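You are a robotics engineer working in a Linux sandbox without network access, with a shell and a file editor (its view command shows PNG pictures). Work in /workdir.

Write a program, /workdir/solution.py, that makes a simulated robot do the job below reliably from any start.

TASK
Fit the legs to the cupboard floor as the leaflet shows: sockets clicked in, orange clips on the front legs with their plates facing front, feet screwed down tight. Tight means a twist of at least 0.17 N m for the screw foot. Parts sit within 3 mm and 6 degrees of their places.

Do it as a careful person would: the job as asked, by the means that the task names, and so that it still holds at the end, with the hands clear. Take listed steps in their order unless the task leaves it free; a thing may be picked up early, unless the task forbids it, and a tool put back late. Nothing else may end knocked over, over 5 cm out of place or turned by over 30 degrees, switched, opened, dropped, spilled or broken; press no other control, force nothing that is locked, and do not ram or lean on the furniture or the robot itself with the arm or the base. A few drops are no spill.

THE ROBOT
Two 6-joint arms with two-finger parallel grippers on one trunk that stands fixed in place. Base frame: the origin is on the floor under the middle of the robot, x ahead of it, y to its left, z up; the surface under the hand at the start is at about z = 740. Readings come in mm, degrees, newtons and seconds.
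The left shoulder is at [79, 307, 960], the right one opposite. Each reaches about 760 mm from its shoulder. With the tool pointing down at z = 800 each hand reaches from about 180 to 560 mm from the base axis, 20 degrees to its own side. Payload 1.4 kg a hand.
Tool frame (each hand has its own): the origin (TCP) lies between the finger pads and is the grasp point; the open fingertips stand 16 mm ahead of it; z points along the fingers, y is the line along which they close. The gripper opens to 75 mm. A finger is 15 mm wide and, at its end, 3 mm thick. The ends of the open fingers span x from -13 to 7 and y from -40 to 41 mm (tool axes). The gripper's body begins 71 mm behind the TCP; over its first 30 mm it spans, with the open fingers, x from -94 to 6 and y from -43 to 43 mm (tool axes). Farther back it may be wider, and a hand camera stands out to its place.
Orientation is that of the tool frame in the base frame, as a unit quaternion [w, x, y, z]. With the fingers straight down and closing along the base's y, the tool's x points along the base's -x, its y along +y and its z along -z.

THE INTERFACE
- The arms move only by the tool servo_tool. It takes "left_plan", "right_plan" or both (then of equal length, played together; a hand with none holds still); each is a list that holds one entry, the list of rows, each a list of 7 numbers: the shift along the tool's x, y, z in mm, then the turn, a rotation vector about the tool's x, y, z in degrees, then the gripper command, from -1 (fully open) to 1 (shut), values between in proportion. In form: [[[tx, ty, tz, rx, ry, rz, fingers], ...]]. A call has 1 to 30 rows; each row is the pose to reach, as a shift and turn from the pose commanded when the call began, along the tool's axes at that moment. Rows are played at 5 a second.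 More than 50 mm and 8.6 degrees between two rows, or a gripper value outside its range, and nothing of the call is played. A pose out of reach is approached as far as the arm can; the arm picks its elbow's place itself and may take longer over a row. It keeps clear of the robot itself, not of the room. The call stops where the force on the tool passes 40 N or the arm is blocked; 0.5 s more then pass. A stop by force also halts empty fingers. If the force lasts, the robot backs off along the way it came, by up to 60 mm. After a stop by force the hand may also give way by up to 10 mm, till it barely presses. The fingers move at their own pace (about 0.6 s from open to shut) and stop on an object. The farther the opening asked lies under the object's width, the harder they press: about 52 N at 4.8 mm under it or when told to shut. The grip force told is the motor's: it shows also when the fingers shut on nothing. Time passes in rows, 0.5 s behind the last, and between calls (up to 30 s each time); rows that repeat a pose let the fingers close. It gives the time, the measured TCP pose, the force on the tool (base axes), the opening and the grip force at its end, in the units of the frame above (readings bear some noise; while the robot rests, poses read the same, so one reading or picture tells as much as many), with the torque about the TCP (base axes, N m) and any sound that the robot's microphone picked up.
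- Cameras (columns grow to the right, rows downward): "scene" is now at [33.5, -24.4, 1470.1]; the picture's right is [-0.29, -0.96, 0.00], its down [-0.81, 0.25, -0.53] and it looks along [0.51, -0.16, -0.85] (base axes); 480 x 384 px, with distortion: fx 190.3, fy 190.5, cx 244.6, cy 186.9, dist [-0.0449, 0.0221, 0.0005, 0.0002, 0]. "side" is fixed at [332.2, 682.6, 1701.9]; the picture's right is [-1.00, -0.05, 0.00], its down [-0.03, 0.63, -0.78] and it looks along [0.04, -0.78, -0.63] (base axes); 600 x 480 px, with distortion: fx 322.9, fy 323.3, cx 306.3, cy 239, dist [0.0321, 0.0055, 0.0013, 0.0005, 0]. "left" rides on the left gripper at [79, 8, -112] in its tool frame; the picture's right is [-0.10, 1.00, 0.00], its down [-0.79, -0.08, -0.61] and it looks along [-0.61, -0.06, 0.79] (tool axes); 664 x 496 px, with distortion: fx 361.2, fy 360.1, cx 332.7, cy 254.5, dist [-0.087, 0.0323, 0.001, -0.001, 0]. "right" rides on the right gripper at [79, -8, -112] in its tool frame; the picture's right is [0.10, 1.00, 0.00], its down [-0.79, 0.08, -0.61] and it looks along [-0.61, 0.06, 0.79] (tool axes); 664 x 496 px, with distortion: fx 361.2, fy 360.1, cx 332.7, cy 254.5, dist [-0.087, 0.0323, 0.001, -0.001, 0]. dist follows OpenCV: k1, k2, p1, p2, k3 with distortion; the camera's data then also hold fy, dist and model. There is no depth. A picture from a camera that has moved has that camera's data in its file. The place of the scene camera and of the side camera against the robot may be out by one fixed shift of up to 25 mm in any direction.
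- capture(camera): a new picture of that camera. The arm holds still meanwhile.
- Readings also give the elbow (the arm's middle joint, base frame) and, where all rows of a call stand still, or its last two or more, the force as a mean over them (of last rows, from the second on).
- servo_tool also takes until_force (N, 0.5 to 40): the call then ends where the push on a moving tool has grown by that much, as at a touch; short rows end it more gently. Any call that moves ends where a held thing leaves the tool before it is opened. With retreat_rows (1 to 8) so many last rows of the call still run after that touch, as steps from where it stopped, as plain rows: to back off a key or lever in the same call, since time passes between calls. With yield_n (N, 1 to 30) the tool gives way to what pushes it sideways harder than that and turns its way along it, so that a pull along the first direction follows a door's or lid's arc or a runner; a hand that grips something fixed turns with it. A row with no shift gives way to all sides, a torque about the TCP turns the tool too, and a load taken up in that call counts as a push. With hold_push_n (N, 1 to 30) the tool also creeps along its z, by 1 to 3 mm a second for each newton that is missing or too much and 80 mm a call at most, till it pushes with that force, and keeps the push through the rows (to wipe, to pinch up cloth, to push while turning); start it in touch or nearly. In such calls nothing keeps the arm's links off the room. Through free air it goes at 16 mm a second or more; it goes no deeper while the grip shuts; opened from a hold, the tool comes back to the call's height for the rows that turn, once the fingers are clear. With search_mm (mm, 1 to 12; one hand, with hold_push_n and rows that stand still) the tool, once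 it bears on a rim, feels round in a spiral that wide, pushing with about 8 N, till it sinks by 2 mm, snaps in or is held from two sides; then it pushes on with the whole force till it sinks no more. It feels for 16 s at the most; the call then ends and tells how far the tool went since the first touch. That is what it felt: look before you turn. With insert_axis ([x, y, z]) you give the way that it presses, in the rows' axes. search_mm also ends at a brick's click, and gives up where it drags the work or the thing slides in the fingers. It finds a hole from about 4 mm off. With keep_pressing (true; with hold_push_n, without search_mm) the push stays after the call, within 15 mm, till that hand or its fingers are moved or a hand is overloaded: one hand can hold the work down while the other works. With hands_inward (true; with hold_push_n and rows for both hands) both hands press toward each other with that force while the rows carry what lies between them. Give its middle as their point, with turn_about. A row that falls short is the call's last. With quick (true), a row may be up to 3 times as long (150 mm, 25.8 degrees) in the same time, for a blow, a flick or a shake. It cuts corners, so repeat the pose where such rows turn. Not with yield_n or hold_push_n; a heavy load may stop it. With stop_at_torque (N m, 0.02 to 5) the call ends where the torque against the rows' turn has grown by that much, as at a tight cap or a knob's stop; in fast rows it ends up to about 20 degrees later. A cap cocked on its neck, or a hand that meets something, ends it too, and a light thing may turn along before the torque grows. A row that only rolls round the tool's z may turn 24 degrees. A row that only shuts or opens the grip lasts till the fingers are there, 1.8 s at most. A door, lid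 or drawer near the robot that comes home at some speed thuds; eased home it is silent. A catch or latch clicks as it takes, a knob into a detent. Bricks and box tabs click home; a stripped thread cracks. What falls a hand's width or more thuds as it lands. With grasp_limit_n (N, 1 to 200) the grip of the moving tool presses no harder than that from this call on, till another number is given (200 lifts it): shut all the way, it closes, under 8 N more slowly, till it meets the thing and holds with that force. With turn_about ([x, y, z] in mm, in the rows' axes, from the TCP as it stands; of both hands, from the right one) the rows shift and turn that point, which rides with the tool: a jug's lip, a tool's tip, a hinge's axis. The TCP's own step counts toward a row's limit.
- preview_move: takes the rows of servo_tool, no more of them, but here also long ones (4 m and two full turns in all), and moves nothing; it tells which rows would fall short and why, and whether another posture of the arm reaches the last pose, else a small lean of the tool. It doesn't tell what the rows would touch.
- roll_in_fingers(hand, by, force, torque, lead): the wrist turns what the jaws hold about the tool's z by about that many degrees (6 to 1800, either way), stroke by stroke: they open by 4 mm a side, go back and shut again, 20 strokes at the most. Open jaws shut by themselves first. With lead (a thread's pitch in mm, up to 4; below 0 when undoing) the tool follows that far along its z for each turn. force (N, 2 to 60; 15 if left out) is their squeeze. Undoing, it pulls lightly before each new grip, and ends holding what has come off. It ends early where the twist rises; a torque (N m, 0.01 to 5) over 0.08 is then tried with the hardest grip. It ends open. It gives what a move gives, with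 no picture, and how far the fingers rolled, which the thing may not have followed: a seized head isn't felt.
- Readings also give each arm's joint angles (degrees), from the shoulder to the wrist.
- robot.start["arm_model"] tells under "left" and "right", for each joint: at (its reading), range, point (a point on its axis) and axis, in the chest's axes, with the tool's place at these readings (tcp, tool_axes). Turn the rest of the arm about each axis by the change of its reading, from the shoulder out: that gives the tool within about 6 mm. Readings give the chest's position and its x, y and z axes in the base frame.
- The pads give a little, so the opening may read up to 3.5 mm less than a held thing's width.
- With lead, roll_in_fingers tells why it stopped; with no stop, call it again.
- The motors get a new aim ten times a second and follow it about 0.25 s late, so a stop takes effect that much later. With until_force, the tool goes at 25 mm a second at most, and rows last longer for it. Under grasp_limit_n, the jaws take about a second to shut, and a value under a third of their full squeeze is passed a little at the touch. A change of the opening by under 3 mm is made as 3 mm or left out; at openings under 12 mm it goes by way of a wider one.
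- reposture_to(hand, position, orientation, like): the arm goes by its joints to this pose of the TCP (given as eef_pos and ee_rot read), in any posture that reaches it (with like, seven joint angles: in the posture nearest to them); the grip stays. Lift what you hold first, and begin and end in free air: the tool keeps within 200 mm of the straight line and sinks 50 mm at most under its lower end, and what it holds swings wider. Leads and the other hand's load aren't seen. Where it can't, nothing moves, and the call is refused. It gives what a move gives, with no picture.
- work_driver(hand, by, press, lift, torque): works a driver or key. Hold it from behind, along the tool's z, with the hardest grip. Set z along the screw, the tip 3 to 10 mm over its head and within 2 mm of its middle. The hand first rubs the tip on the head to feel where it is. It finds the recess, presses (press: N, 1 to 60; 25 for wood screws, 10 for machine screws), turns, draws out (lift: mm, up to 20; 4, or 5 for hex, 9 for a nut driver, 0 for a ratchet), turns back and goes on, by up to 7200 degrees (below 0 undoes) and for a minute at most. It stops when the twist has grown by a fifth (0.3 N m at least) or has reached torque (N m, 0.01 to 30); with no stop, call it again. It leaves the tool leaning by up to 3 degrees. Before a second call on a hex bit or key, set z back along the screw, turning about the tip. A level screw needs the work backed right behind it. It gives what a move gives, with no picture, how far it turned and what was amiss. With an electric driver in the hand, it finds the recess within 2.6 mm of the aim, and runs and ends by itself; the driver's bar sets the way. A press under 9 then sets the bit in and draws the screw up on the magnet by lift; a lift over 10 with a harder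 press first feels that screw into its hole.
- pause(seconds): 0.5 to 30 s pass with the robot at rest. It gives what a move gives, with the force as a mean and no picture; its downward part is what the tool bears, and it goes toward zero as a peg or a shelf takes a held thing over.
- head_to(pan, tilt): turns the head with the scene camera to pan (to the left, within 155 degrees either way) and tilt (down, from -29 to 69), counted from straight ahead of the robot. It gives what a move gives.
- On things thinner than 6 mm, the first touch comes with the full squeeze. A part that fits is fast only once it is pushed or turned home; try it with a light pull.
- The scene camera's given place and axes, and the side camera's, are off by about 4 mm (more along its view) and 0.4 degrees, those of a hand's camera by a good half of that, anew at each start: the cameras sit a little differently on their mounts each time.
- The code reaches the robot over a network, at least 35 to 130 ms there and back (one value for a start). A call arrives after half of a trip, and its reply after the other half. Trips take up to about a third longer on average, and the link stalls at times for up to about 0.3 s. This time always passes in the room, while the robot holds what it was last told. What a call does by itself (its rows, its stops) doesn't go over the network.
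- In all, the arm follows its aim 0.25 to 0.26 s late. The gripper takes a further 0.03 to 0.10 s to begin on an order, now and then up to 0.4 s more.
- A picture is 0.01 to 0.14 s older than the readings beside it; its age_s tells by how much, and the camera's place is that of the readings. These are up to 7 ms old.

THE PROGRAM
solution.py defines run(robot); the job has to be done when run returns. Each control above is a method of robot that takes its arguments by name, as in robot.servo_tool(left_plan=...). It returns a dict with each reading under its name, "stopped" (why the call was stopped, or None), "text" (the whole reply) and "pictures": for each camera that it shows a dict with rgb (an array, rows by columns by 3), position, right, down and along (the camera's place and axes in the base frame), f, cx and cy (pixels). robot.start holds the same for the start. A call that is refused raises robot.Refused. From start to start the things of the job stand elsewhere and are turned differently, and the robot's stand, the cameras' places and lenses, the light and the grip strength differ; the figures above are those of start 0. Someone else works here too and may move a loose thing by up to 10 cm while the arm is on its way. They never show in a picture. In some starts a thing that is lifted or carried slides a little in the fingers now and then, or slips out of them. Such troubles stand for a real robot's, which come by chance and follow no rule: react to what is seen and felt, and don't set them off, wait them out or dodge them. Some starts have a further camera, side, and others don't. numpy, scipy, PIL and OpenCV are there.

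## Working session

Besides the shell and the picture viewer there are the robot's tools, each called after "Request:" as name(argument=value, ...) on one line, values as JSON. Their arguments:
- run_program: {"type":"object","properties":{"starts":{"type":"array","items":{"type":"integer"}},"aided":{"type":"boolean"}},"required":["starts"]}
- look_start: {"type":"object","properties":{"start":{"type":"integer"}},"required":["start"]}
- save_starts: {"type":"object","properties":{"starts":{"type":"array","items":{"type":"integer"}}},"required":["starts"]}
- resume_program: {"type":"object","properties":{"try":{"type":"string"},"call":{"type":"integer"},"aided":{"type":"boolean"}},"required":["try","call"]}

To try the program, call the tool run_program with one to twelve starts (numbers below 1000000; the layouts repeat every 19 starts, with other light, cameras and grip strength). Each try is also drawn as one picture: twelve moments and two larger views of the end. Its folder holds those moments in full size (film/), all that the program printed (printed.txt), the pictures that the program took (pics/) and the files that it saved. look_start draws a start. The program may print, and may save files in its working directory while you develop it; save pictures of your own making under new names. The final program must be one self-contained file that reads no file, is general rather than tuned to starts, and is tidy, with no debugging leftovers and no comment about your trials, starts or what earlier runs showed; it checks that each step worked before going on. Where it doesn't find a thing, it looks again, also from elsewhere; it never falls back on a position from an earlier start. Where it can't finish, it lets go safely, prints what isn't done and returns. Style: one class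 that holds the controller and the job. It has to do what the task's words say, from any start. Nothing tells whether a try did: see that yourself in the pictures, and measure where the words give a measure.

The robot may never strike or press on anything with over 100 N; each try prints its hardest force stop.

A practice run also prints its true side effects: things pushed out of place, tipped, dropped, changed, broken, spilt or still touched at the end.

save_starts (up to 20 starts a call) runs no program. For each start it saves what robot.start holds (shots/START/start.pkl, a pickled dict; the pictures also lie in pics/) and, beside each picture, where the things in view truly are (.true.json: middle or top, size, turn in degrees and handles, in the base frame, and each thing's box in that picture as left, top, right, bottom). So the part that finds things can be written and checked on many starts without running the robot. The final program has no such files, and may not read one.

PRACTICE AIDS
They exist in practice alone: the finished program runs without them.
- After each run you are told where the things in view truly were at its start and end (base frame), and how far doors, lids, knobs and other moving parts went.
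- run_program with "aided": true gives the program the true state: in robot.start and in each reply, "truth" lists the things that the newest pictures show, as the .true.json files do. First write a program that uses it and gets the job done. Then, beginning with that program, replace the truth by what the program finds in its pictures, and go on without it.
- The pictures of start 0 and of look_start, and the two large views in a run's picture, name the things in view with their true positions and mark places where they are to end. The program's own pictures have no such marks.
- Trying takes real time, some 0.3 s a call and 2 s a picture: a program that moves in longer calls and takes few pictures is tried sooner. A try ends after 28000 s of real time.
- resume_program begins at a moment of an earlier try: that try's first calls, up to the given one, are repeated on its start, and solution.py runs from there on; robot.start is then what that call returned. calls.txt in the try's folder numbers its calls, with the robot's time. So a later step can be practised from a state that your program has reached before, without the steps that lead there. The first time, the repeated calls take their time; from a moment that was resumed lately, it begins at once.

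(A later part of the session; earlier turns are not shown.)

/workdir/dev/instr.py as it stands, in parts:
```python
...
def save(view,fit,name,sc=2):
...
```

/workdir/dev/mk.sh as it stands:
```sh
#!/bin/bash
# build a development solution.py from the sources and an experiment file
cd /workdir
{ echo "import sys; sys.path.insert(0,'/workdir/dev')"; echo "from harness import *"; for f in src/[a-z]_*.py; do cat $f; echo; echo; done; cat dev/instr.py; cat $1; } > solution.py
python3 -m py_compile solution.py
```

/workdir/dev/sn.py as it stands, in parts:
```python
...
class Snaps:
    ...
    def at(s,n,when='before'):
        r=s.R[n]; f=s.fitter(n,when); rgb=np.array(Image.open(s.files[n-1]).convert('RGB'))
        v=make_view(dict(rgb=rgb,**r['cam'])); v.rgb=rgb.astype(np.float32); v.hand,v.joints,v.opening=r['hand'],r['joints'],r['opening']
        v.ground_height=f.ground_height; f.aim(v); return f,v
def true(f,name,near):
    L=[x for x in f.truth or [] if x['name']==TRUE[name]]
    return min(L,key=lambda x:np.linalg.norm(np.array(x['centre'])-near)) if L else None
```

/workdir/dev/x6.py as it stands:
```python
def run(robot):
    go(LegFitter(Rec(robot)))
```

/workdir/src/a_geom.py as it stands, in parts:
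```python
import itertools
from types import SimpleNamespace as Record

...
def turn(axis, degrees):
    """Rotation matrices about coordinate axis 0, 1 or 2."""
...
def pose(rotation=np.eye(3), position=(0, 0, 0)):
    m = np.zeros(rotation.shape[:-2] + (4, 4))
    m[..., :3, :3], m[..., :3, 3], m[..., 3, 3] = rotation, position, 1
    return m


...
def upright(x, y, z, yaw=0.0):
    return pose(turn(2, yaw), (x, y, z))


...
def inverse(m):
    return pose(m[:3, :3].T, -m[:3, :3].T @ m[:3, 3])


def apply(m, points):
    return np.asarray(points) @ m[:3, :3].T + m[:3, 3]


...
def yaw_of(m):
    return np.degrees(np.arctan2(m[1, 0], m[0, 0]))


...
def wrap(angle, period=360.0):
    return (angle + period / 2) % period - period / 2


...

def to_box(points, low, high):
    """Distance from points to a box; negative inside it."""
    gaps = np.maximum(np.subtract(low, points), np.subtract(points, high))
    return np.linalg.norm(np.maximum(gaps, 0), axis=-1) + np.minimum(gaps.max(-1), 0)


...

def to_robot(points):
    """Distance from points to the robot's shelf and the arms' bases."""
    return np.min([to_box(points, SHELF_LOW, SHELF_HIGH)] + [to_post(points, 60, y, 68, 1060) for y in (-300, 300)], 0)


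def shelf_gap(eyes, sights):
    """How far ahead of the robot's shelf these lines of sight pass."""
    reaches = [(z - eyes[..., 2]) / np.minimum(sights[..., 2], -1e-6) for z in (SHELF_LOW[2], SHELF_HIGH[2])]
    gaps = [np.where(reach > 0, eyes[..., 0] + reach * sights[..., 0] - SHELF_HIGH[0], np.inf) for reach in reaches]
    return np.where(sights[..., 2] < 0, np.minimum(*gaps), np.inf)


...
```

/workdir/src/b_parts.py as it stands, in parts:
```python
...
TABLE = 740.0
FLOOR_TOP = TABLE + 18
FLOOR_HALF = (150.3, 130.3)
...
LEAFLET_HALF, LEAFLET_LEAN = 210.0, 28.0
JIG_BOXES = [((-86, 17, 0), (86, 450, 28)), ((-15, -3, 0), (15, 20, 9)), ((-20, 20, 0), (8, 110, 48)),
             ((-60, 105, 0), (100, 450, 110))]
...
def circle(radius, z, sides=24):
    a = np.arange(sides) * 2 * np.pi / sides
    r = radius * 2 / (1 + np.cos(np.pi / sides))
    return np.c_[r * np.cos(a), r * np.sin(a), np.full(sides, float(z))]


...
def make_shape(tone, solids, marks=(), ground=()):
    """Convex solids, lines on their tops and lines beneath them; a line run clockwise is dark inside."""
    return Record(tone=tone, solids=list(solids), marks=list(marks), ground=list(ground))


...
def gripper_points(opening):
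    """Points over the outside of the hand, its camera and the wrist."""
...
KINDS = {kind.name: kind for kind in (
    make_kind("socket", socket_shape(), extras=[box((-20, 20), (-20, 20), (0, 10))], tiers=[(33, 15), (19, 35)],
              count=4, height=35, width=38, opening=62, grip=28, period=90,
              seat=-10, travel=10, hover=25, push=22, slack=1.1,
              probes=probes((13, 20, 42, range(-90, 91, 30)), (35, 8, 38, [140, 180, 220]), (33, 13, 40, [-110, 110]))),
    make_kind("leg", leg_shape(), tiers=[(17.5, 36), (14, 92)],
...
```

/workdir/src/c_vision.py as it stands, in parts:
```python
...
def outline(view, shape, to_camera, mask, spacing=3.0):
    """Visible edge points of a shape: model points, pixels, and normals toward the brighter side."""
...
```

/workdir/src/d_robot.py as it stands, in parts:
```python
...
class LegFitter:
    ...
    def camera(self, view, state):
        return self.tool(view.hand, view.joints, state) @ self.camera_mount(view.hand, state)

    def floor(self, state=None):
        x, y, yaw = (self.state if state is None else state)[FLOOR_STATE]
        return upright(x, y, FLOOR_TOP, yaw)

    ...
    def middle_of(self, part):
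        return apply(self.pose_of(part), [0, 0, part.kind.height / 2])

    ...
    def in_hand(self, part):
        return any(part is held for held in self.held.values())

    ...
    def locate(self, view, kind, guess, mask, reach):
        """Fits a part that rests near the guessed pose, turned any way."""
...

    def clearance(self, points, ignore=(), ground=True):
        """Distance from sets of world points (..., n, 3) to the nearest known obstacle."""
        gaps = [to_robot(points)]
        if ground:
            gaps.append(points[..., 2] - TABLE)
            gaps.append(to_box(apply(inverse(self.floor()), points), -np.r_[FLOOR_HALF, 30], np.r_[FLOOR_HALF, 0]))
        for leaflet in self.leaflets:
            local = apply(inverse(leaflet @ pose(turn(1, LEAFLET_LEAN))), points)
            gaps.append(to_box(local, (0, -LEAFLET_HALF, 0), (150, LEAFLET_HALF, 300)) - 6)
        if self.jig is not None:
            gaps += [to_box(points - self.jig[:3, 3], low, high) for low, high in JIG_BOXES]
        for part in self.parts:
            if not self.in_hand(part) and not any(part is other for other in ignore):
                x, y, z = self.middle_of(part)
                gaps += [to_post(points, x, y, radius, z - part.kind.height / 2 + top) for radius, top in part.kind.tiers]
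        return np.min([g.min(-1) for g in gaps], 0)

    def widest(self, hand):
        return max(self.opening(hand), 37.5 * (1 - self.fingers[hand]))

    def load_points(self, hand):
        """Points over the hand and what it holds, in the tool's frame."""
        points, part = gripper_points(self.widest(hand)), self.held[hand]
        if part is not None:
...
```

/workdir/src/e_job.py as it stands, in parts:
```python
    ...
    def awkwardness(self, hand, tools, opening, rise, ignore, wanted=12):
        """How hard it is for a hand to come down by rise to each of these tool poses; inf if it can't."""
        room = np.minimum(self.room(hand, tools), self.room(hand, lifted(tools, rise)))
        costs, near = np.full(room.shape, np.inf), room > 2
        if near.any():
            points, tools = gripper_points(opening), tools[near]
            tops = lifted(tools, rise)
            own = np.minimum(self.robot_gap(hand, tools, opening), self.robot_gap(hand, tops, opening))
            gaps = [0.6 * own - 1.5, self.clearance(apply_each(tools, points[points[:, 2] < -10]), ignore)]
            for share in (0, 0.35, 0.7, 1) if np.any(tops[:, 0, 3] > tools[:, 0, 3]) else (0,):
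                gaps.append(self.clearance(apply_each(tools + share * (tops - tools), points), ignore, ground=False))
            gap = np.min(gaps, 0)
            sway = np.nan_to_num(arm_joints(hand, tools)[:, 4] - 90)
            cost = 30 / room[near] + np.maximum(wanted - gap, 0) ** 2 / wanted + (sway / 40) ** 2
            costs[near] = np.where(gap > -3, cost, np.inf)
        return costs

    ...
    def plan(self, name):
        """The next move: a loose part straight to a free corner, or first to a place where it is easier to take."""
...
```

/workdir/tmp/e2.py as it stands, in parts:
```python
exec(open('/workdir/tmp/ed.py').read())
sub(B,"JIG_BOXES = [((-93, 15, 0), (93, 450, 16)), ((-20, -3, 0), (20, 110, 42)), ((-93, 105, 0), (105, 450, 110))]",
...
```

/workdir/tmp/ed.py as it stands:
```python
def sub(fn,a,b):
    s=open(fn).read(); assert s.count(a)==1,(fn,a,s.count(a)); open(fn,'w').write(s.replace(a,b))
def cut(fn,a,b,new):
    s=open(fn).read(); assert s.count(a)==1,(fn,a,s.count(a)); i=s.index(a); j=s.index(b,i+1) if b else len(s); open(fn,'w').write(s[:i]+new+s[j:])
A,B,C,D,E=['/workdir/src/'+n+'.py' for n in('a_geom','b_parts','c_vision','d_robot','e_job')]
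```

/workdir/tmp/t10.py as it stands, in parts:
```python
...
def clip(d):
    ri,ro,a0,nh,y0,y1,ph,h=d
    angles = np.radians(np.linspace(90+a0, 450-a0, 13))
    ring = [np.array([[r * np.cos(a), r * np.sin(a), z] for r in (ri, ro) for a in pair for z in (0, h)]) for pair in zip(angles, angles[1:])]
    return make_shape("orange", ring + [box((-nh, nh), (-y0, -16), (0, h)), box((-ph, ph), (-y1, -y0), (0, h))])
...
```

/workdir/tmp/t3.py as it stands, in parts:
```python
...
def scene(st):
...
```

```bash
cd /workdir; kill -- -$(cat /tmp/bash_jobs.1000/6a2a6876ab43/pid); sleep 1; cat > tmp/t60.py <<'E'
__name__='x'; exec(open('/workdir/tmp/t3.py').read())
import cProfile,pstats
f=scene(2); p=cProfile.Profile(); p.enable(); f.plan('leg'); p.disable(); pstats.Stats(p).sort_stats('cumtime').print_stats(14); print(len(gripper_points(60)))
E
python3 tmp/t60.py | tail -24 | cut -c1-150
```

```text
         200763 function calls (200667 primitive calls) in 14.031 seconds

   Ordered by: cumulative time
   List reduced from 149 to 14 due to restriction <14>

   ncalls  tottime  percall  cumtime  percall filename:lineno(function)
        1    0.000    0.000   14.031   14.031 <string>:1355(plan)
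       80    0.005    0.000   14.023    0.175 <string>:1281(lean_costs)
       80    0.189    0.002   14.007    0.175 <string>:1259(awkwardness)
        1    0.000    0.000   11.260   11.260 <string>:1344(first_of)
       16    0.000    0.000   11.260    0.704 <string>:1339(effort)
      170    0.210    0.001   10.762    0.063 <string>:976(clearance)
       20    0.001    0.000    7.716    0.386 <string>:1292(corner_costs)
     1370    1.742    0.001    6.829    0.005 <string>:87(to_box)
       20    0.000    0.000    6.311    0.316 <string>:1287(table_costs)
     4460    5.444    0.001    5.444    0.001 <string>:93(to_post)
     8801    5.047    0.001    5.047    0.001 {method 'reduce' of 'numpy.ufunc' objects}
      450    0.053    0.000    3.539    0.008 <string>:99(to_robot)
     1370    0.002    0.000    3.361    0.002 {method 'max' of 'numpy.ndarray' objects}


214
```

```bash
cd /workdir; cat > tmp/e3.py <<'E'
exec(open('/workdir/tmp/ed.py').read())
cut(A,'def to_box(','def to_robot(','''def beyond(*gaps):
    """Distance to a solid from the gaps to its faces along axes at right angles; negative inside it."""
    return np.sqrt(sum(np.maximum(gap, 0) ** 2 for gap in gaps)) + np.minimum(functools.reduce(np.maximum, gaps), 0)


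def to_box(points, low, high):
    return beyond(*(np.abs(points[..., i] - (low[i] + high[i]) / 2) - (high[i] - low[i]) / 2 for i in range(3)))


def to_post(points, x, y, radius, top):
    return beyond(np.sqrt((points[..., 0] - x) ** 2 + (points[..., 1] - y) ** 2) - radius, points[..., 2] - top)


''')
sub(A,'import itertools\n','import functools\nimport itertools\n')
cut(D,'    def clearance(self','    def widest(','''    def clearance(self, points, ignore=(), ground=True):
        """Distance from sets of world points (..., n, 3) to the nearest known obstacle, up to 60 mm."""
        gaps = np.minimum(to_robot(points), 60)
        for leaflet in self.leaflets:
            local = apply(inverse(leaflet @ pose(turn(1, LEAFLET_LEAN))), points)
            gaps = np.minimum(gaps, to_box(local, (0, -LEAFLET_HALF, 0), (150, LEAFLET_HALF, 300)) - 6)
        low = points[..., 2] < FLOOR_TOP + 180
        points, near = points[low], [gaps[low]]
        if ground:
            near.append(points[:, 2] - TABLE)
            near.append(to_box(apply(inverse(self.floor()), points), -np.r_[FLOOR_HALF, 30], np.r_[FLOOR_HALF, 0]))
        if self.jig is not None:
            near += [to_box(points - self.jig[:3, 3], *bounds) for bounds in JIG_BOXES]
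        bounds = points.min(0, initial=np.inf) - 96, points.max(0, initial=-np.inf) + 96
        for part in self.parts:
            x, y, z = middle = self.middle_of(part)
            around = np.all((bounds[0] < middle) & (middle < bounds[1]))
            if around and not self.in_hand(part) and not any(part is other for other in ignore):
                near += [to_post(points, x, y, radius, z - part.kind.height / 2 + top) for radius, top in part.kind.tiers]
        gaps[low] = np.min(near, 0)
        return gaps.min(-1)

''')
sub(E,'''            for share in (0, 0.35, 0.7, 1) if np.any(tops[:, 0, 3] > tools[:, 0, 3]) else (0,):
''','''            for share in (0, 0.4, 0.8) if np.any(tops[:, 0, 3] > tools[:, 0, 3] + 5) else (0,):
''')
E
python3 tmp/e3.py; python3 tmp/t60.py | tail -24 | cut -c1-150
```

```text
         197156 function calls (197060 primitive calls) in 4.227 seconds

   Ordered by: cumulative time
   List reduced from 150 to 14 due to restriction <14>

   ncalls  tottime  percall  cumtime  percall filename:lineno(function)
        1    0.000    0.000    4.227    4.227 <string>:1362(plan)
       80    0.009    0.000    4.218    0.053 <string>:1288(lean_costs)
       80    0.082    0.001    4.198    0.052 <string>:1266(awkwardness)
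        1    0.000    0.000    3.338    3.338 <string>:1351(first_of)
       16    0.000    0.000    3.337    0.209 <string>:1346(effort)
      160    0.345    0.002    2.894    0.018 <string>:978(clearance)
       20    0.001    0.000    2.492    0.125 <string>:1299(corner_costs)
       20    0.000    0.000    1.730    0.087 <string>:1294(table_costs)
     3607    0.597    0.000    1.349    0.000 <string>:88(beyond)
     2297    0.513    0.000    1.273    0.001 <string>:97(to_post)
      140    0.008    0.000    0.949    0.007 <string>:655(robot_gap)
      440    0.004    0.000    0.931    0.002 <string>:101(to_robot)
     4041    0.854    0.000    0.854    0.000 {method 'reduce' of 'numpy.ufunc' objects}
     1310    0.006    0.000    0.852    0.001 <string>:93(to_box)


214
```

```bash
cd /workdir; (timeout 560 python3 tmp/t42.py 14 9 4 > tmp/o1.txt 2>&1 &  timeout 560 python3 tmp/t42.py 2 8 5 > tmp/o2.txt 2>&1; wait); cat tmp/o1.txt tmp/o2.txt; python3 tmp/t3.py 9
```

```text
14 True calls 494 blocked 0 near robot [] 59s
9 True calls 500 blocked 0 near robot [] 44s
4 True calls 489 blocked 0 near robot [] 56s
2 True calls 481 blocked 0 near robot [] 58s
8 True calls 477 blocked 0 near robot [] 58s
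5 True calls 481 blocked 0 near robot [(2, 91), (2, 92)] 53s
9 [440. -52. -88.] s: l20>0(1) l25>2(1) l30>1(2) r25>3(2) | l: r20>0(1) r25>3(1) r35>2(3) r15>1(2) | c: r20>1(1) r20>0(2) | f: l25>2(2)[l30 120] r35>3(3)[r15 142] l35>1(3)[r0 150] l5>0(5)[l0 150] 20s
```

```bash
cd /workdir; dev/mk.sh dev/x6.py
```

```text
(no output)
```

Request:
run_program(starts=[52,28,40,42,46,22], aided=true)

```text
start 52: the program ran to its end; ended at 939 s after 649 calls; force stops 0; side effects: none; picture: runs/020_start52/film.png
truly, at the start (base frame, mm): cupboard floor middle [367.0, -9.0, 749.0], turned -84.0 degrees; cabinet leg middle [241.0, -216.0, 786.0], turned -69.0 degrees; cabinet leg middle [315.0, -214.0, 786.0], turned -75.0 degrees; cabinet leg middle [482.0, -262.0, 786.0], turned -92.0 degrees; plinth clip middle [406.0, -241.0, 748.0], turned -148.0 degrees; leg socket middle [215.0, 198.0, 757.0], turned -96.0 degrees; screw foot middle [209.0, 304.0, 756.0], turned -163.0 degrees; leg socket middle [296.0, 211.0, 757.0], turned -98.0 degrees; screw foot middle [295.0, 302.0, 756.0], turned -78.0 degrees; leg socket middle [389.0, 242.0, 757.0], turned -94.0 degrees; screw foot middle [394.0, 318.0, 756.0], turned 96.0 degrees; leg socket middle [491.0, 207.0, 757.0], turned -74.0 degrees; screw foot middle [609.0, 253.0, 756.0], turned 85.0 degrees; star knob middle [286.0, 490.0, 832.0], turned -90.0 degrees; bridge bar middle [311.0, 490.0, 816.0], turned -90.0 degrees; cracked roller middle [286.0, 490.0, 789.0], turned -90.0 degrees
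truly, at the end (base frame, mm): cupboard floor middle [368.0, -9.0, 749.0], turned -84.0 degrees; cabinet leg middle [181.0, -178.0, 786.0], turned -83.0 degrees; cabinet leg middle [305.0, -122.0, 809.0], turned 6.0 degrees; cabinet leg middle [282.0, 87.0, 809.0], turned 6.0 degrees; cabinet leg middle [440.0, 105.0, 809.0], turned -84.0 degrees; plinth clip middle [223.0, -317.0, 748.0], turned -73.0 degrees; plinth clip middle [406.0, -241.0, 748.0], turned -148.0 degrees; leg socket middle [281.0, 87.0, 766.0], turned -174.0 degrees; screw foot middle [209.0, 304.0, 756.0], turned -163.0 degrees; leg socket middle [464.0, -104.0, 766.0], turned -174.0 degrees; screw foot middle [295.0, 302.0, 756.0], turned -78.0 degrees; leg socket middle [305.0, -122.0, 765.0], turned -174.0 degrees; screw foot middle [394.0, 318.0, 756.0], turned 96.0 degrees; leg socket middle [440.0, 105.0, 765.0], turned -84.0 degrees; screw foot middle [609.0, 253.0, 756.0], turned 85.0 degrees; star knob middle [286.0, 490.0, 832.0], turned -90.0 degrees
Trying again: a socket slipped out of the fingers.
Trying again: a socket is not where it was.
Trying again: a leg has to be taken another way.
Trying again: the fingers did not get round a leg.
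Trying again: a leg is not where it was.
Trying again: a leg can't be found.
Trying again: a leg can't be found.
Trying again: a leg can't be found.
Trying again: a leg can't be found.
Trying again: a leg can't be found.
Trying again: a leg is not where it was.
Trying again: a leg can't be found.
Not done: 1 x leg, 2 x clip, 4 x foot

start 28: the program ran to its end; ended at 1107 s after 724 calls; force stops 0; side effects: none; picture: runs/020_start28/film.png
truly, at the start (base frame, mm): cupboard floor middle [440.0, -52.0, 749.0], turned -88.0 degrees; cabinet leg middle [282.0, -288.0, 786.0], turned -97.0 degrees; cabinet leg middle [345.0, -269.0, 786.0], turned -60.0 degrees; cabinet leg middle [482.0, -268.0, 786.0], turned -90.0 degrees; cabinet leg middle [539.0, -267.0, 786.0], turned -108.0 degrees; plinth clip middle [361.0, -357.0, 748.0], turned -86.0 degrees; plinth clip middle [453.0, -364.0, 748.0], turned -129.0 degrees; leg socket middle [305.0, 166.0, 757.0], turned -91.0 degrees; screw foot middle [315.0, 232.0, 756.0], turned -90.0 degrees; leg socket middle [403.0, 145.0, 757.0], turned -86.0 degrees; screw foot middle [426.0, 245.0, 756.0], turned -110.0 degrees; leg socket middle [489.0, 168.0, 757.0], turned -95.0 degrees; screw foot middle [338.0, 303.0, 756.0], turned 98.0 degrees; leg socket middle [579.0, 189.0, 757.0], turned -98.0 degrees; screw foot middle [666.0, 223.0, 756.0], turned -17.0 degrees; star knob middle [386.0, 440.0, 832.0], turned -90.0 degrees
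truly, at the end (base frame, mm): cupboard floor middle [441.0, -52.0, 749.0], turned -88.0 degrees; cabinet leg middle [368.0, -159.0, 809.0], turned 0.0 degrees; cabinet leg middle [363.0, 51.0, 809.0], turned 0.0 degrees; cabinet leg middle [528.0, -155.0, 809.0], turned -90.0 degrees; cabinet leg middle [523.0, 55.0, 809.0], turned -89.0 degrees; plinth clip middle [355.0, 51.0, 807.0], turned -89.0 degrees; plinth clip middle [360.0, -159.0, 807.0], turned -89.0 degrees; leg socket middle [528.0, -155.0, 765.0], turned -178.0 degrees; screw foot middle [528.0, -155.0, 848.0], turned -144.0 degrees; leg socket middle [363.0, 51.0, 765.0], turned -88.0 degrees; screw foot middle [523.0, 55.0, 848.0], turned -129.0 degrees; leg socket middle [523.0, 55.0, 765.0], turned -88.0 degrees; screw foot middle [363.0, 51.0, 848.0], turned 136.0 degrees; leg socket middle [368.0, -159.0, 765.0], turned -178.0 degrees; screw foot middle [368.0, -159.0, 848.0], turned -68.0 degrees; star knob middle [386.0, 440.0, 832.0], turned -90.0 degrees
All legs are fitted.

start 40: the program ran to its end; ended at 1147 s after 738 calls; force stops 0; side effects: none; picture: runs/020_start40/film.png
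truly, at the start (base frame, mm): cupboard floor middle [327.0, -108.0, 749.0], turned -86.0 degrees; cabinet leg middle [204.0, -326.0, 786.0], turned -94.0 degrees; cabinet leg middle [337.0, -324.0, 786.0], turned -78.0 degrees; cabinet leg middle [405.0, -312.0, 786.0], turned 31.0 degrees; cabinet leg middle [514.0, -268.0, 786.0], turned -52.0 degrees; plinth clip middle [241.0, -412.0, 748.0], turned -72.0 degrees; plinth clip middle [419.0, -399.0, 748.0], turned -140.0 degrees; leg socket middle [214.0, 133.0, 757.0], turned -88.0 degrees; screw foot middle [210.0, 216.0, 756.0], turned 87.0 degrees; leg socket middle [309.0, 101.0, 757.0], turned -106.0 degrees; screw foot middle [333.0, 216.0, 756.0], turned -79.0 degrees; leg socket middle [384.0, 125.0, 757.0], turned -91.0 degrees; screw foot middle [606.0, 156.0, 756.0], turned 102.0 degrees; leg socket middle [494.0, 135.0, 757.0], turned -56.0 degrees; screw foot middle [436.0, 277.0, 756.0], turned 55.0 degrees; cupboard legs leaflet middle [674.0, -166.0, 873.0], turned -91.0 degrees
truly, at the end (base frame, mm): cupboard floor middle [327.0, -108.0, 749.0], turned -86.0 degrees; cabinet leg middle [259.0, -218.0, 809.0], turned -177.0 degrees; cabinet leg middle [419.0, -207.0, 809.0], turned -88.0 degrees; cabinet leg middle [245.0, -9.0, 809.0], turned 93.0 degrees; cabinet leg middle [404.0, 2.0, 809.0], turned 3.0 degrees; plinth clip middle [252.0, -219.0, 807.0], turned -87.0 degrees; plinth clip middle [237.0, -10.0, 807.0], turned -84.0 degrees; leg socket middle [245.0, -9.0, 765.0], turned -86.0 degrees; screw foot middle [245.0, -9.0, 848.0], turned 151.0 degrees; leg socket middle [419.0, -207.0, 766.0], turned -176.0 degrees; screw foot middle [419.0, -207.0, 848.0], turned -132.0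 degrees; leg socket middle [404.0, 2.0, 765.0], turned -86.0 degrees; screw foot middle [259.0, -218.0, 848.0], turned 57.0 degrees; leg socket middle [259.0, -218.0, 765.0], turned -86.0 degrees; screw foot middle [404.0, 2.0, 848.0], turned 16.0 degrees; star knob middle [286.0, 390.0, 832.0], turned -90.0 degrees
Trying again: a foot is not where it was.
All legs are fitted.

start 42: the program ran to its end; ended at 1130 s after 703 calls; force stops 0; side effects: none; picture: runs/020_start42/film.png
truly, at the start (base frame, mm): cupboard floor middle [346.0, 35.0, 749.0], turned -90.0 degrees; cabinet leg middle [227.0, -155.0, 786.0], turned -74.0 degrees; cabinet leg middle [292.0, -184.0, 786.0], turned -89.0 degrees; cabinet leg middle [407.0, -154.0, 786.0], turned -75.0 degrees; cabinet leg middle [480.0, -190.0, 786.0], turned -9.0 degrees; plinth clip middle [279.0, -252.0, 748.0], turned -51.0 degrees; plinth clip middle [394.0, -245.0, 748.0], turned -136.0 degrees; leg socket middle [208.0, 260.0, 757.0], turned -102.0 degrees; screw foot middle [181.0, 341.0, 756.0], turned 106.0 degrees; leg socket middle [294.0, 257.0, 757.0], turned -78.0 degrees; screw foot middle [350.0, 386.0, 756.0], turned 51.0 degrees; leg socket middle [382.0, 298.0, 757.0], turned -101.0 degrees; screw foot middle [563.0, 321.0, 756.0], turned 3.0 degrees; leg socket middle [491.0, 238.0, 757.0], turned 24.0 degrees; screw foot middle [467.0, 439.0, 756.0], turned -134.0 degrees; cupboard legs leaflet middle [677.0, -53.0, 873.0], turned -85.0 degrees
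truly, at the end (base frame, mm): cupboard floor middle [346.0, 35.0, 749.0], turned -90.0 degrees; cabinet leg middle [430.0, 140.0, 809.0], turned -91.0 degrees; cabinet leg middle [270.0, 140.0, 809.0], turned -1.0 degrees; cabinet leg middle [430.0, -70.0, 809.0], turned -1.0 degrees; plinth clip middle [263.0, -70.0, 807.0], turned -90.0 degrees; plinth clip middle [263.0, 139.0, 807.0], turned -89.0 degrees; leg socket middle [271.0, 140.0, 765.0], turned -90.0 degrees; screw foot middle [270.0, 140.0, 848.0], turned -177.0 degrees; leg socket middle [431.0, 140.0, 765.0], turned 0.0 degrees; screw foot middle [430.0, 140.0, 848.0], turned -59.0 degrees; leg socket middle [270.0, -70.0, 765.0], turned 180.0 degrees; screw foot middle [430.0, -70.0, 848.0], turned -46.0 degrees; leg socket middle [430.0, -70.0, 765.0], turned 0.0 degrees; screw foot middle [270.0, -70.0, 848.0], turned 145.0 degrees; star knob middle [286.0, 540.0, 832.0], turned -90.0 degrees; bridge bar middle [311.0, 540.0, 816.0], turned -90.0 degrees
Trying again: the clip does not sit right.
All legs are fitted.

start 46: the program ran to its end; ended at 1045 s after 686 calls; force stops 0; side effects: none; picture: runs/020_start46/film.png
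truly, at the start (base frame, mm): cupboard floor middle [300.0, 40.0, 749.0], turned -87.0 degrees; cabinet leg middle [215.0, -224.0, 786.0], turned -80.0 degrees; cabinet leg middle [253.0, -159.0, 786.0], turned -80.0 degrees; cabinet leg middle [404.0, -149.0, 786.0], turned -89.0 degrees; cabinet leg middle [588.0, -132.0, 786.0], turned -13.0 degrees; plinth clip middle [296.0, -229.0, 748.0], turned -99.0 degrees; plinth clip middle [496.0, -182.0, 748.0], turned -145.0 degrees; leg socket middle [226.0, 238.0, 757.0], turned -90.0 degrees; screw foot middle [178.0, 315.0, 756.0], turned -78.0 degrees; leg socket middle [307.0, 264.0, 757.0], turned -92.0 degrees; screw foot middle [426.0, 300.0, 756.0], turned -4.0 degrees; leg socket middle [502.0, 133.0, 757.0], turned -74.0 degrees; screw foot middle [409.0, 383.0, 756.0], turned -47.0 degrees; leg socket middle [514.0, 250.0, 757.0], turned -87.0 degrees; screw foot middle [508.0, 426.0, 756.0], turned -64.0 degrees; cupboard legs leaflet middle [672.0, 131.0, 873.0], turned -88.0 degrees
truly, at the end (base frame, mm): cupboard floor middle [300.0, 40.0, 749.0], turned -87.0 degrees; cabinet leg middle [380.0, 149.0, 809.0], turned 2.0 degrees; cabinet leg middle [220.0, 141.0, 809.0], turned -89.0 degrees; cabinet leg middle [390.0, -61.0, 809.0], turned 2.0 degrees; plinth clip middle [212.0, 141.0, 807.0], turned -88.0 degrees; leg socket middle [220.0, 141.0, 765.0], turned -87.0 degrees; screw foot middle [220.0, 141.0, 848.0], turned -50.0 degrees; leg socket middle [230.0, -68.0, 765.0], turned -87.0 degrees; screw foot middle [380.0, 149.0, 848.0], turned -22.0 degrees; leg socket middle [390.0, -61.0, 765.0], turned -87.0 degrees; screw foot middle [230.0, -69.0, 848.0], turned -128.0 degrees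; leg socket middle [380.0, 149.0, 765.0], turned -87.0 degrees; screw foot middle [390.0, -61.0, 848.0], turned -150.0 degrees; star knob middle [286.0, 540.0, 832.0], turned -90.0 degrees; bridge bar middle [311.0, 540.0, 816.0], turned -90.0 degrees; cracked roller middle [286.0, 540.0, 789.0], turned -90.0 degrees
All legs are fitted.

start 22: the program ran to its end; ended at 1099 s after 736 calls; force stops 0; side effects: none; picture: runs/020_start22/film.png
truly, at the start (base frame, mm): cupboard floor middle [356.0, -118.0, 749.0], turned -88.0 degrees; cabinet leg middle [278.0, -317.0, 786.0], turned -101.0 degrees; cabinet leg middle [356.0, -321.0, 786.0], turned -92.0 degrees; cabinet leg middle [439.0, -315.0, 786.0], turned -87.0 degrees; cabinet leg middle [525.0, -363.0, 786.0], turned -49.0 degrees; plinth clip middle [281.0, -388.0, 748.0], turned -82.0 degrees; plinth clip middle [378.0, -391.0, 748.0], turned -147.0 degrees; leg socket middle [252.0, 112.0, 757.0], turned -97.0 degrees; screw foot middle [351.0, 196.0, 756.0], turned -6.0 degrees; leg socket middle [364.0, 97.0, 757.0], turned 176.0 degrees; screw foot middle [264.0, 209.0, 756.0], turned 8.0 degrees; leg socket middle [441.0, 94.0, 757.0], turned -83.0 degrees; screw foot middle [680.0, 139.0, 756.0], turned 111.0 degrees; leg socket middle [518.0, 128.0, 757.0], turned -80.0 degrees; screw foot middle [522.0, 211.0, 756.0], turned 112.0 degrees; star knob middle [336.0, 390.0, 832.0], turned -90.0 degrees
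truly, at the end (base frame, mm): cupboard floor middle [357.0, -118.0, 749.0], turned -88.0 degrees; cabinet leg middle [285.0, -226.0, 809.0], turned -88.0 degrees; cabinet leg middle [278.0, -16.0, 809.0], turned 1.0 degrees; cabinet leg middle [445.0, -220.0, 809.0], turned -90.0 degrees; cabinet leg middle [438.0, -10.0, 809.0], turned 1.0 degrees; plinth clip middle [277.0, -226.0, 807.0], turned -88.0 degrees; plinth clip middle [270.0, -16.0, 807.0], turned -88.0 degrees; leg socket middle [285.0, -226.0, 766.0], turned -88.0 degrees; screw foot middle [278.0, -16.0, 848.0], turned -42.0 degrees; leg socket middle [445.0, -220.0, 765.0], turned 92.0 degrees; screw foot middle [445.0, -220.0, 848.0], turned -73.0 degrees; leg socket middle [278.0, -16.0, 765.0], turned -88.0 degrees; screw foot middle [285.0, -226.0, 848.0], turned 89.0 degrees; leg socket middle [437.0, -10.0, 765.0], turned -88.0 degrees; screw foot middle [438.0, -10.0, 848.0], turned 79.0 degrees; star knob middle [336.0, 390.0, 832.0], turned -90.0 degrees
All legs are fitted.
```

```bash
cd /workdir; grep -n -E "SETBACK|PLAN|FOUND|TRAVEL|SEARCHED|SHELF|locate|settle False|short|stopped" runs/020_start52/log.txt | cut -c1-210 | grep -v "until\|touch" | head -90
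```

```text
26:SHELF [368.6 -13.  -84.1] ([367.0, -9.0, 749.0], -84.0, 0)
48:SHELF [367.6  -5.6 -83.6] ([367.0, -9.0, 749.0], -84.0, 0)
55:FOUND leg [([316.0, -210.0], 16, 0), ([483.0, -261.0], -1, 0), ([243.0, -214.0], 22, 0), ([181.0, -174.0], 9, 0)] 0.8s
56:FOUND socket [([389.0, 245.0], -4, 0), ([296.0, 214.0], 82, 0), ([215.0, 201.0], -6, 0), ([490.0, 210.0], 16, 0)] 0.5s
57:FOUND clip [([232.0, -312.0], -73, 0), ([412.0, -245.0], -148, 0)] 2.1s
58:FOUND foot [([610.0, 256.0], 0, 0), ([296.0, 306.0], 0, 0), ([395.0, 321.0], 0, 0), ([209.0, 306.0], 0, 0)] 0.2s
64:PLAN socket [490.4 210.1] left -15.0 20.0 -> 2 cost 1.0 5.3s
65:   locate p23 socket 0 sup 1.00 n 203 [ 0.6 -0.9  0. ] 0.0 true ([491.0, 207.0, 757.0], -74.0, 0)
72:  #63 t=100.3 servo l {} F [0.5, 0.4, 1.2] Tz -0.04 w 0.0 39.2 | stopped in row 11 (left hand): the held thing left the tool; the commanded pose is now the measured one
73:SETBACK a socket slipped out of the fingers # 63 p 24 100.3
78:FOUND socket [([441.0, 106.0], -80, 0)] 2.3s
79:SEARCHED socket missing 0 2.9s
80:PLAN socket [441.3 106. ] left -30.0 20.0 -> 2 cost 1.0 5.2s
81:   locate p28 socket 0 sup 0.99 n 207 [0.2 0.8 0. ] 0.2 true ([441.0, 104.0, 775.0], -80.0, 0)
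99:PLAN socket [388.8 244.7] left 15.0 20.0 -> 1 cost 1.3 3.1s
100:   locate p33 socket 0 sup 0.87 n 202 [0.7 1.5 0. ] 0.0 true ([389.0, 242.0, 757.0], -94.0, 0)
121:PLAN socket [295.7 213.9] right 75.0 25.0 -> 3 cost 1.9 1.5s
122:   locate p38 socket 0 sup 0.15 n 170 [-4.3 28.7  0. ] 11.7 true ([363.0, 209.0, 757.0], -95.0, 0)
123:   locate p39 socket 0 sup 0.20 n 117 [ 7.2 40.4  0. ] 1.6 true ([363.0, 209.0, 757.0], -95.0, 0)
124:SETBACK a socket is not where it was # 128 p 39 189.4
129:FOUND socket [([362.0, 212.0], 85, 0)] 1.6s
130:SEARCHED socket missing 0 2.2s
131:PLAN socket [362.1 211.8] right 67.5 30.0 -> 3 cost 2.5 1.6s
132:   locate p43 socket 0 sup 0.93 n 204 [ 1.7 -0.   0. ] -0.3 true ([363.0, 209.0, 757.0], -95.0, 0)
150:PLAN socket [215.1 201.2] left -22.5 -5.0 -> 0 cost 3.8 0.6s
151:   locate p48 socket 0 sup 1.00 n 177 [-0.7 -0.9  0. ] -0.4 true ([215.0, 198.0, 757.0], -96.0, 0)
174:PLAN leg [ 242.6 -213.9] right -7.5 10.0 -> 1 cost 2.1 4.6s
175:   locate p53 leg 0 sup 1.00 n 99 [ 0.3 -0.2 -0. ] -0.4 true ([241.0, -216.0, 786.0], -69.0, 0)
195:PLAN leg [ 482.8 -261.5] right 30.0 25.0 -> 2 cost 2.1 2.9s
196:   locate p59 leg 0 sup 0.99 n 148 [-0.9  2.1 -0. ] -0.3 true ([482.0, -262.0, 786.0], -92.0, 0)
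216:PLAN leg [ 315.9 -210. ] right -15.0 15.0 -> 0 cost 1.6 1.7s
217:   locate p65 leg 0 sup 0.93 n 125 [ 1.  -2.5 -0. ] -2.0 true ([315.0, -214.0, 786.0], -75.0, 0)
239:PLAN leg [ 181.4 -174.4] right 0.0 -5.0 -> 3 cost 21.1 1.7s
240:   locate p72 leg 0 sup 0.65 n 57 [-7.4  0.2 -0. ] 25.1 true ([181.0, -178.0, 786.0], -83.0, 0)
241:SETBACK a leg has to be taken another way # 267 p 72 382.8
243:PLAN leg [ 174.  -174.2] right 0.0 -20.0 -> None cost 42.4 1.6s
244:   locate p73 leg 0 sup 0.95 n 65 [ 6.1 -1.3  0. ] 0.1 true ([181.0, -178.0, 786.0], -83.0, 0)
247:   settle False [11.2  2.  34.6] [-0.5  0.2 -0.2]  # 272
248:SETBACK the fingers did not get round a leg # 272 p 73 389.9
250:PLAN leg [ 180.  -175.5] right 0.0 -5.0 -> 3 cost 34.9 1.7s
251:   locate p75 leg 0 sup 0.58 n 52 [-5.7  1.1 -0. ] 26.2 true ([181.0, -178.0, 786.0], -83.0, 0)
252:SETBACK a leg is not where it was # 277 p 75 395.2
257:FOUND leg [] 0.2s
266:FOUND leg [] 0.3s
275:FOUND leg [] 0.3s
276:SEARCHED leg missing 1 7.5s
277:SETBACK a leg can't be found # 338 p 94 479.8
287:FOUND leg [] 0.2s
296:FOUND leg [] 0.2s
297:SEARCHED leg missing 1 5.7s
298:SETBACK a leg can't be found # 390 p 110 555.2
308:FOUND leg [] 0.2s
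317:FOUND leg [] 0.2s
318:SEARCHED leg missing 1 5.9s
319:SETBACK a leg can't be found # 442 p 126 630.3
329:FOUND leg [] 0.2s
338:FOUND leg [] 0.2s
339:SEARCHED leg missing 1 5.8s
340:SETBACK a leg can't be found # 495 p 142 706.2
350:FOUND leg [] 0.2s
359:FOUND leg [] 0.1s
360:SEARCHED leg missing 1 5.7s
361:SETBACK a leg can't be found # 547 p 158 781.2
371:FOUND leg [([180.0, -176.0], 49, 0)] 0.2s
372:SEARCHED leg missing 0 2.3s
373:PLAN leg [ 180.3 -176.2] left 0.0 5.0 -> None cost 39.0 1.6s
374:   locate p168 leg 0 sup 0.32 n 25 [-27.2 -11.9   0. ] -0.6 true ([181.0, -178.0, 786.0], -83.0, 0)
375:SETBACK a leg is not where it was # 582 p 168 839.0
380:FOUND leg [] 0.0s
389:FOUND leg [] 0.3s
398:FOUND leg [] 0.3s
399:SEARCHED leg missing 1 8.0s
400:SETBACK a leg can't be found # 647 p 187 932.4
```

```bash
cd /workdir; cat > tmp/t61.py <<'E'
exec(open('/workdir/dev/sn.py').read())
S=Snaps(20,52); ims=[]
for n in map(int,sys.argv[1:]):
    f,v=S.at(n,'before'); print(n,v.hand,v.camera[:3,3].round())
    im=np.clip((v.rgb/np.percentile(v.rgb,99))**0.6*240,0,255).astype(np.uint8).copy()
    e=cv2.morphologyEx(v.robot,cv2.MORPH_GRADIENT,np.ones((2,2),np.uint8))>0; im[e]=(0,255,255)
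    _,px,_=outline(v,KINDS['leg'].shape,v.from_world@upright(181.5,-175,740,7),v.robot*0)
    for q in px: cv2.circle(im,tuple(np.rint(q).astype(int)),0,(255,0,0),-1)
    ims.append(cv2.resize(im[::-1,::-1],None,fx=.8,fy=.8,interpolation=cv2.INTER_AREA))
while len(ims)%3: ims.append(ims[0]*0)
Image.fromarray(np.concatenate([np.concatenate(ims[i:i+3],1) for i in range(0,len(ims),3)])).save('tmp/a.png')
E
python3 tmp/t61.py 72 73 74 75 76 77 78 79 80
```

```text
72 right [ 211. -184. 1023.]
73 right [ 174. -181.  998.]
74 right [ 140. -182.  984.]
75 right [ 207. -185. 1025.]
76 right [ 182. -195. 1120.]
77 right [ 195. -231. 1115.]
78 right [ 155. -184. 1120.]
79 right [ 177.  -46. 1065.]
80 right [ 214. -223. 1051.]
```

View /workdir/tmp/a.png

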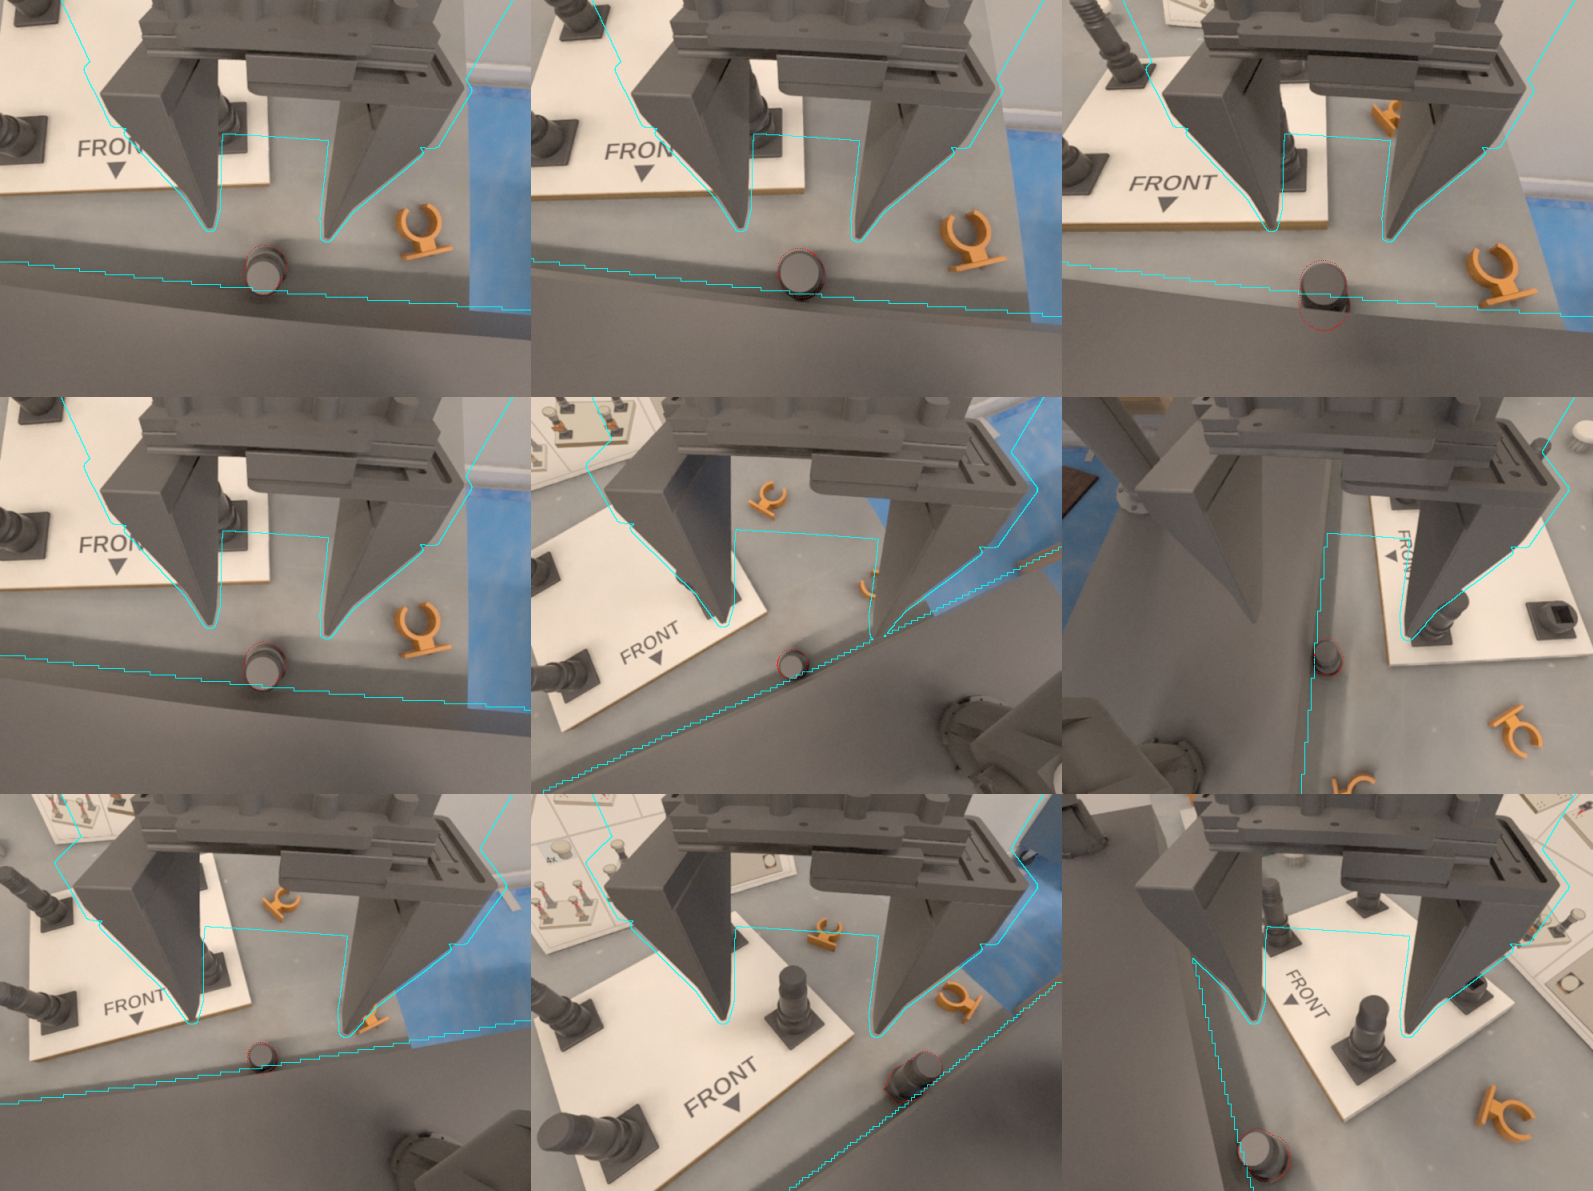

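```bash
cd /workdir; cat > tmp/t62.py <<'E'
exec(open('/workdir/dev/sn.py').read())
k=KINDS['leg']
def variant(tone,mark):
    return Record(**{**vars(k),'rough':make_shape(tone,k.shape.solids,[circle(10.9,92)] if mark else [])})
V=[variant('dark',0),variant('either',0),variant('either',1)]
rng=np.random.default_rng(0)
for run,st,ns,P in((20,52,[5,9,10,11,72,73,75,76,77,78,79,80,168],(181,-178)),(19,33,[5,9,10,11,117,118,119,121,122,125],(181,-178))):
  S=Snaps(run,st)
  for n in ns:
    f,v=S.at(n,'after'); F=true(f,'floor',f.floor()[:3,3]) or dict(centre=[367,-9]); c=np.array(P)+f.floor()[:2,3]-F['centre'][:2]
    if shelf_gap(v.camera[:3,3],np.r_[c,786]-v.camera[:3,3])<0: print(n,'hidden'); continue
    o=f'{n} '
    for kk in V:
        fit=f.locate(v,kk,upright(*(c+[3,-2]),740,0),v.robot,36)
        o+=f' | {fit.support:.2f} {fit.count:3d} {(fit.pose[:2,3]-c).round()} {wrap(yaw_of(fit.pose)+83,90):.0f}'
    print(o)
E
python3 tmp/t62.py
```

```text
5 hidden
9  | 0.76  62 [-2.  2.] -1 | 0.89  62 [-2.  2.] -0 | 0.84  90 [-2.  2.] -1
10  | 0.00   0 [-4. -8.] -7 | 0.00   0 [-4. -8.] -7 | 0.00   0 [-4. -8.] 8
11  | 0.42  78 [-1. -3.] -10 | 0.77  70 [-2.  2.] 44 | 0.78 103 [-3.  2.] 42
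72  | 0.65  57 [-7.  1.] -2 | 0.79  57 [-1. -1.] 11 | 0.79  91 [-1. -1.] 23
73  | 0.95  65 [-1. -0.] -22 | 0.91  65 [-1. -0.] -25 | 0.83 116 [-1. -0.] -20
75  | 0.60  55 [-7.  1.] 34 | 0.81  58 [-1. -2.] -6 | 0.80  92 [-1. -1.] 9
76  | 0.79  57 [-1.  1.] -15 | 0.80  56 [ 0. -1.] -30 | 0.73  86 [-0. -0.] 5
77  | 0.98  54 [-1.  1.] -7 | 0.98  49 [-1.  1.] -27 | 0.88  81 [-1.  1.] -12
78  | 0.97  40 [0. 0.] -11 | 0.93  40 [-0.  0.] -10 | 0.80  69 [-0.  0.] -41
79  | 0.80  65 [-1.  0.] -2 | 0.78  67 [-1.  0.] -2 | 0.76 102 [-1. -0.] -2
80  | 0.79  78 [-1.  1.] -44 | 0.79  78 [-1.  0.] 37 | 0.82 113 [-1.  1.] 34
168  | 0.31  64 [-48. -24.] -36 | 0.50 103 [6. 3.] -19 | 0.50 103 [6. 3.] -19
5 hidden
9  | 0.95  40 [-1.  0.] 0 | 0.95  40 [-1.  0.] 0 | 0.93  56 [-1.  0.] -0
10  | 0.00   0 [ 3. -2.] -7 | 0.00   0 [ 3. -2.] -7 | 0.00   0 [ 3. -2.] -7
11  | 0.85  52 [-1.  2.] -3 | 0.83  46 [-2.  2.] 35 | 0.73  67 [-1.  1.] 37
117  | 0.78  40 [-2.  1.] 25 | 0.80  40 [-2.  1.] 25 | 0.85  73 [-2.  1.] -35
118  | 0.98  46 [-2.  2.] -34 | 1.00  45 [-2.  2.] -16 | 0.92  78 [-2.  2.] -26
119  | 0.75  51 [-1. -7.] 16 | 0.76  50 [ 5. -5.] -6 | 0.84  82 [ 5. -5.] 20
121  | 0.74  43 [ 6. -6.] -10 | 0.70  44 [ 6. -6.] -10 | 0.86  70 [ 6. -6.] 1
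122  | 0.73  52 [ 6. -6.] -11 | 0.54  46 [ 1. -7.] -14 | 0.87  82 [ 5. -6.] 3
125  | 0.70  53 [ 5. -5.] 23 | 0.83  53 [ 5. -5.] 25 | 0.88  78 [ 5. -5.] 25
```

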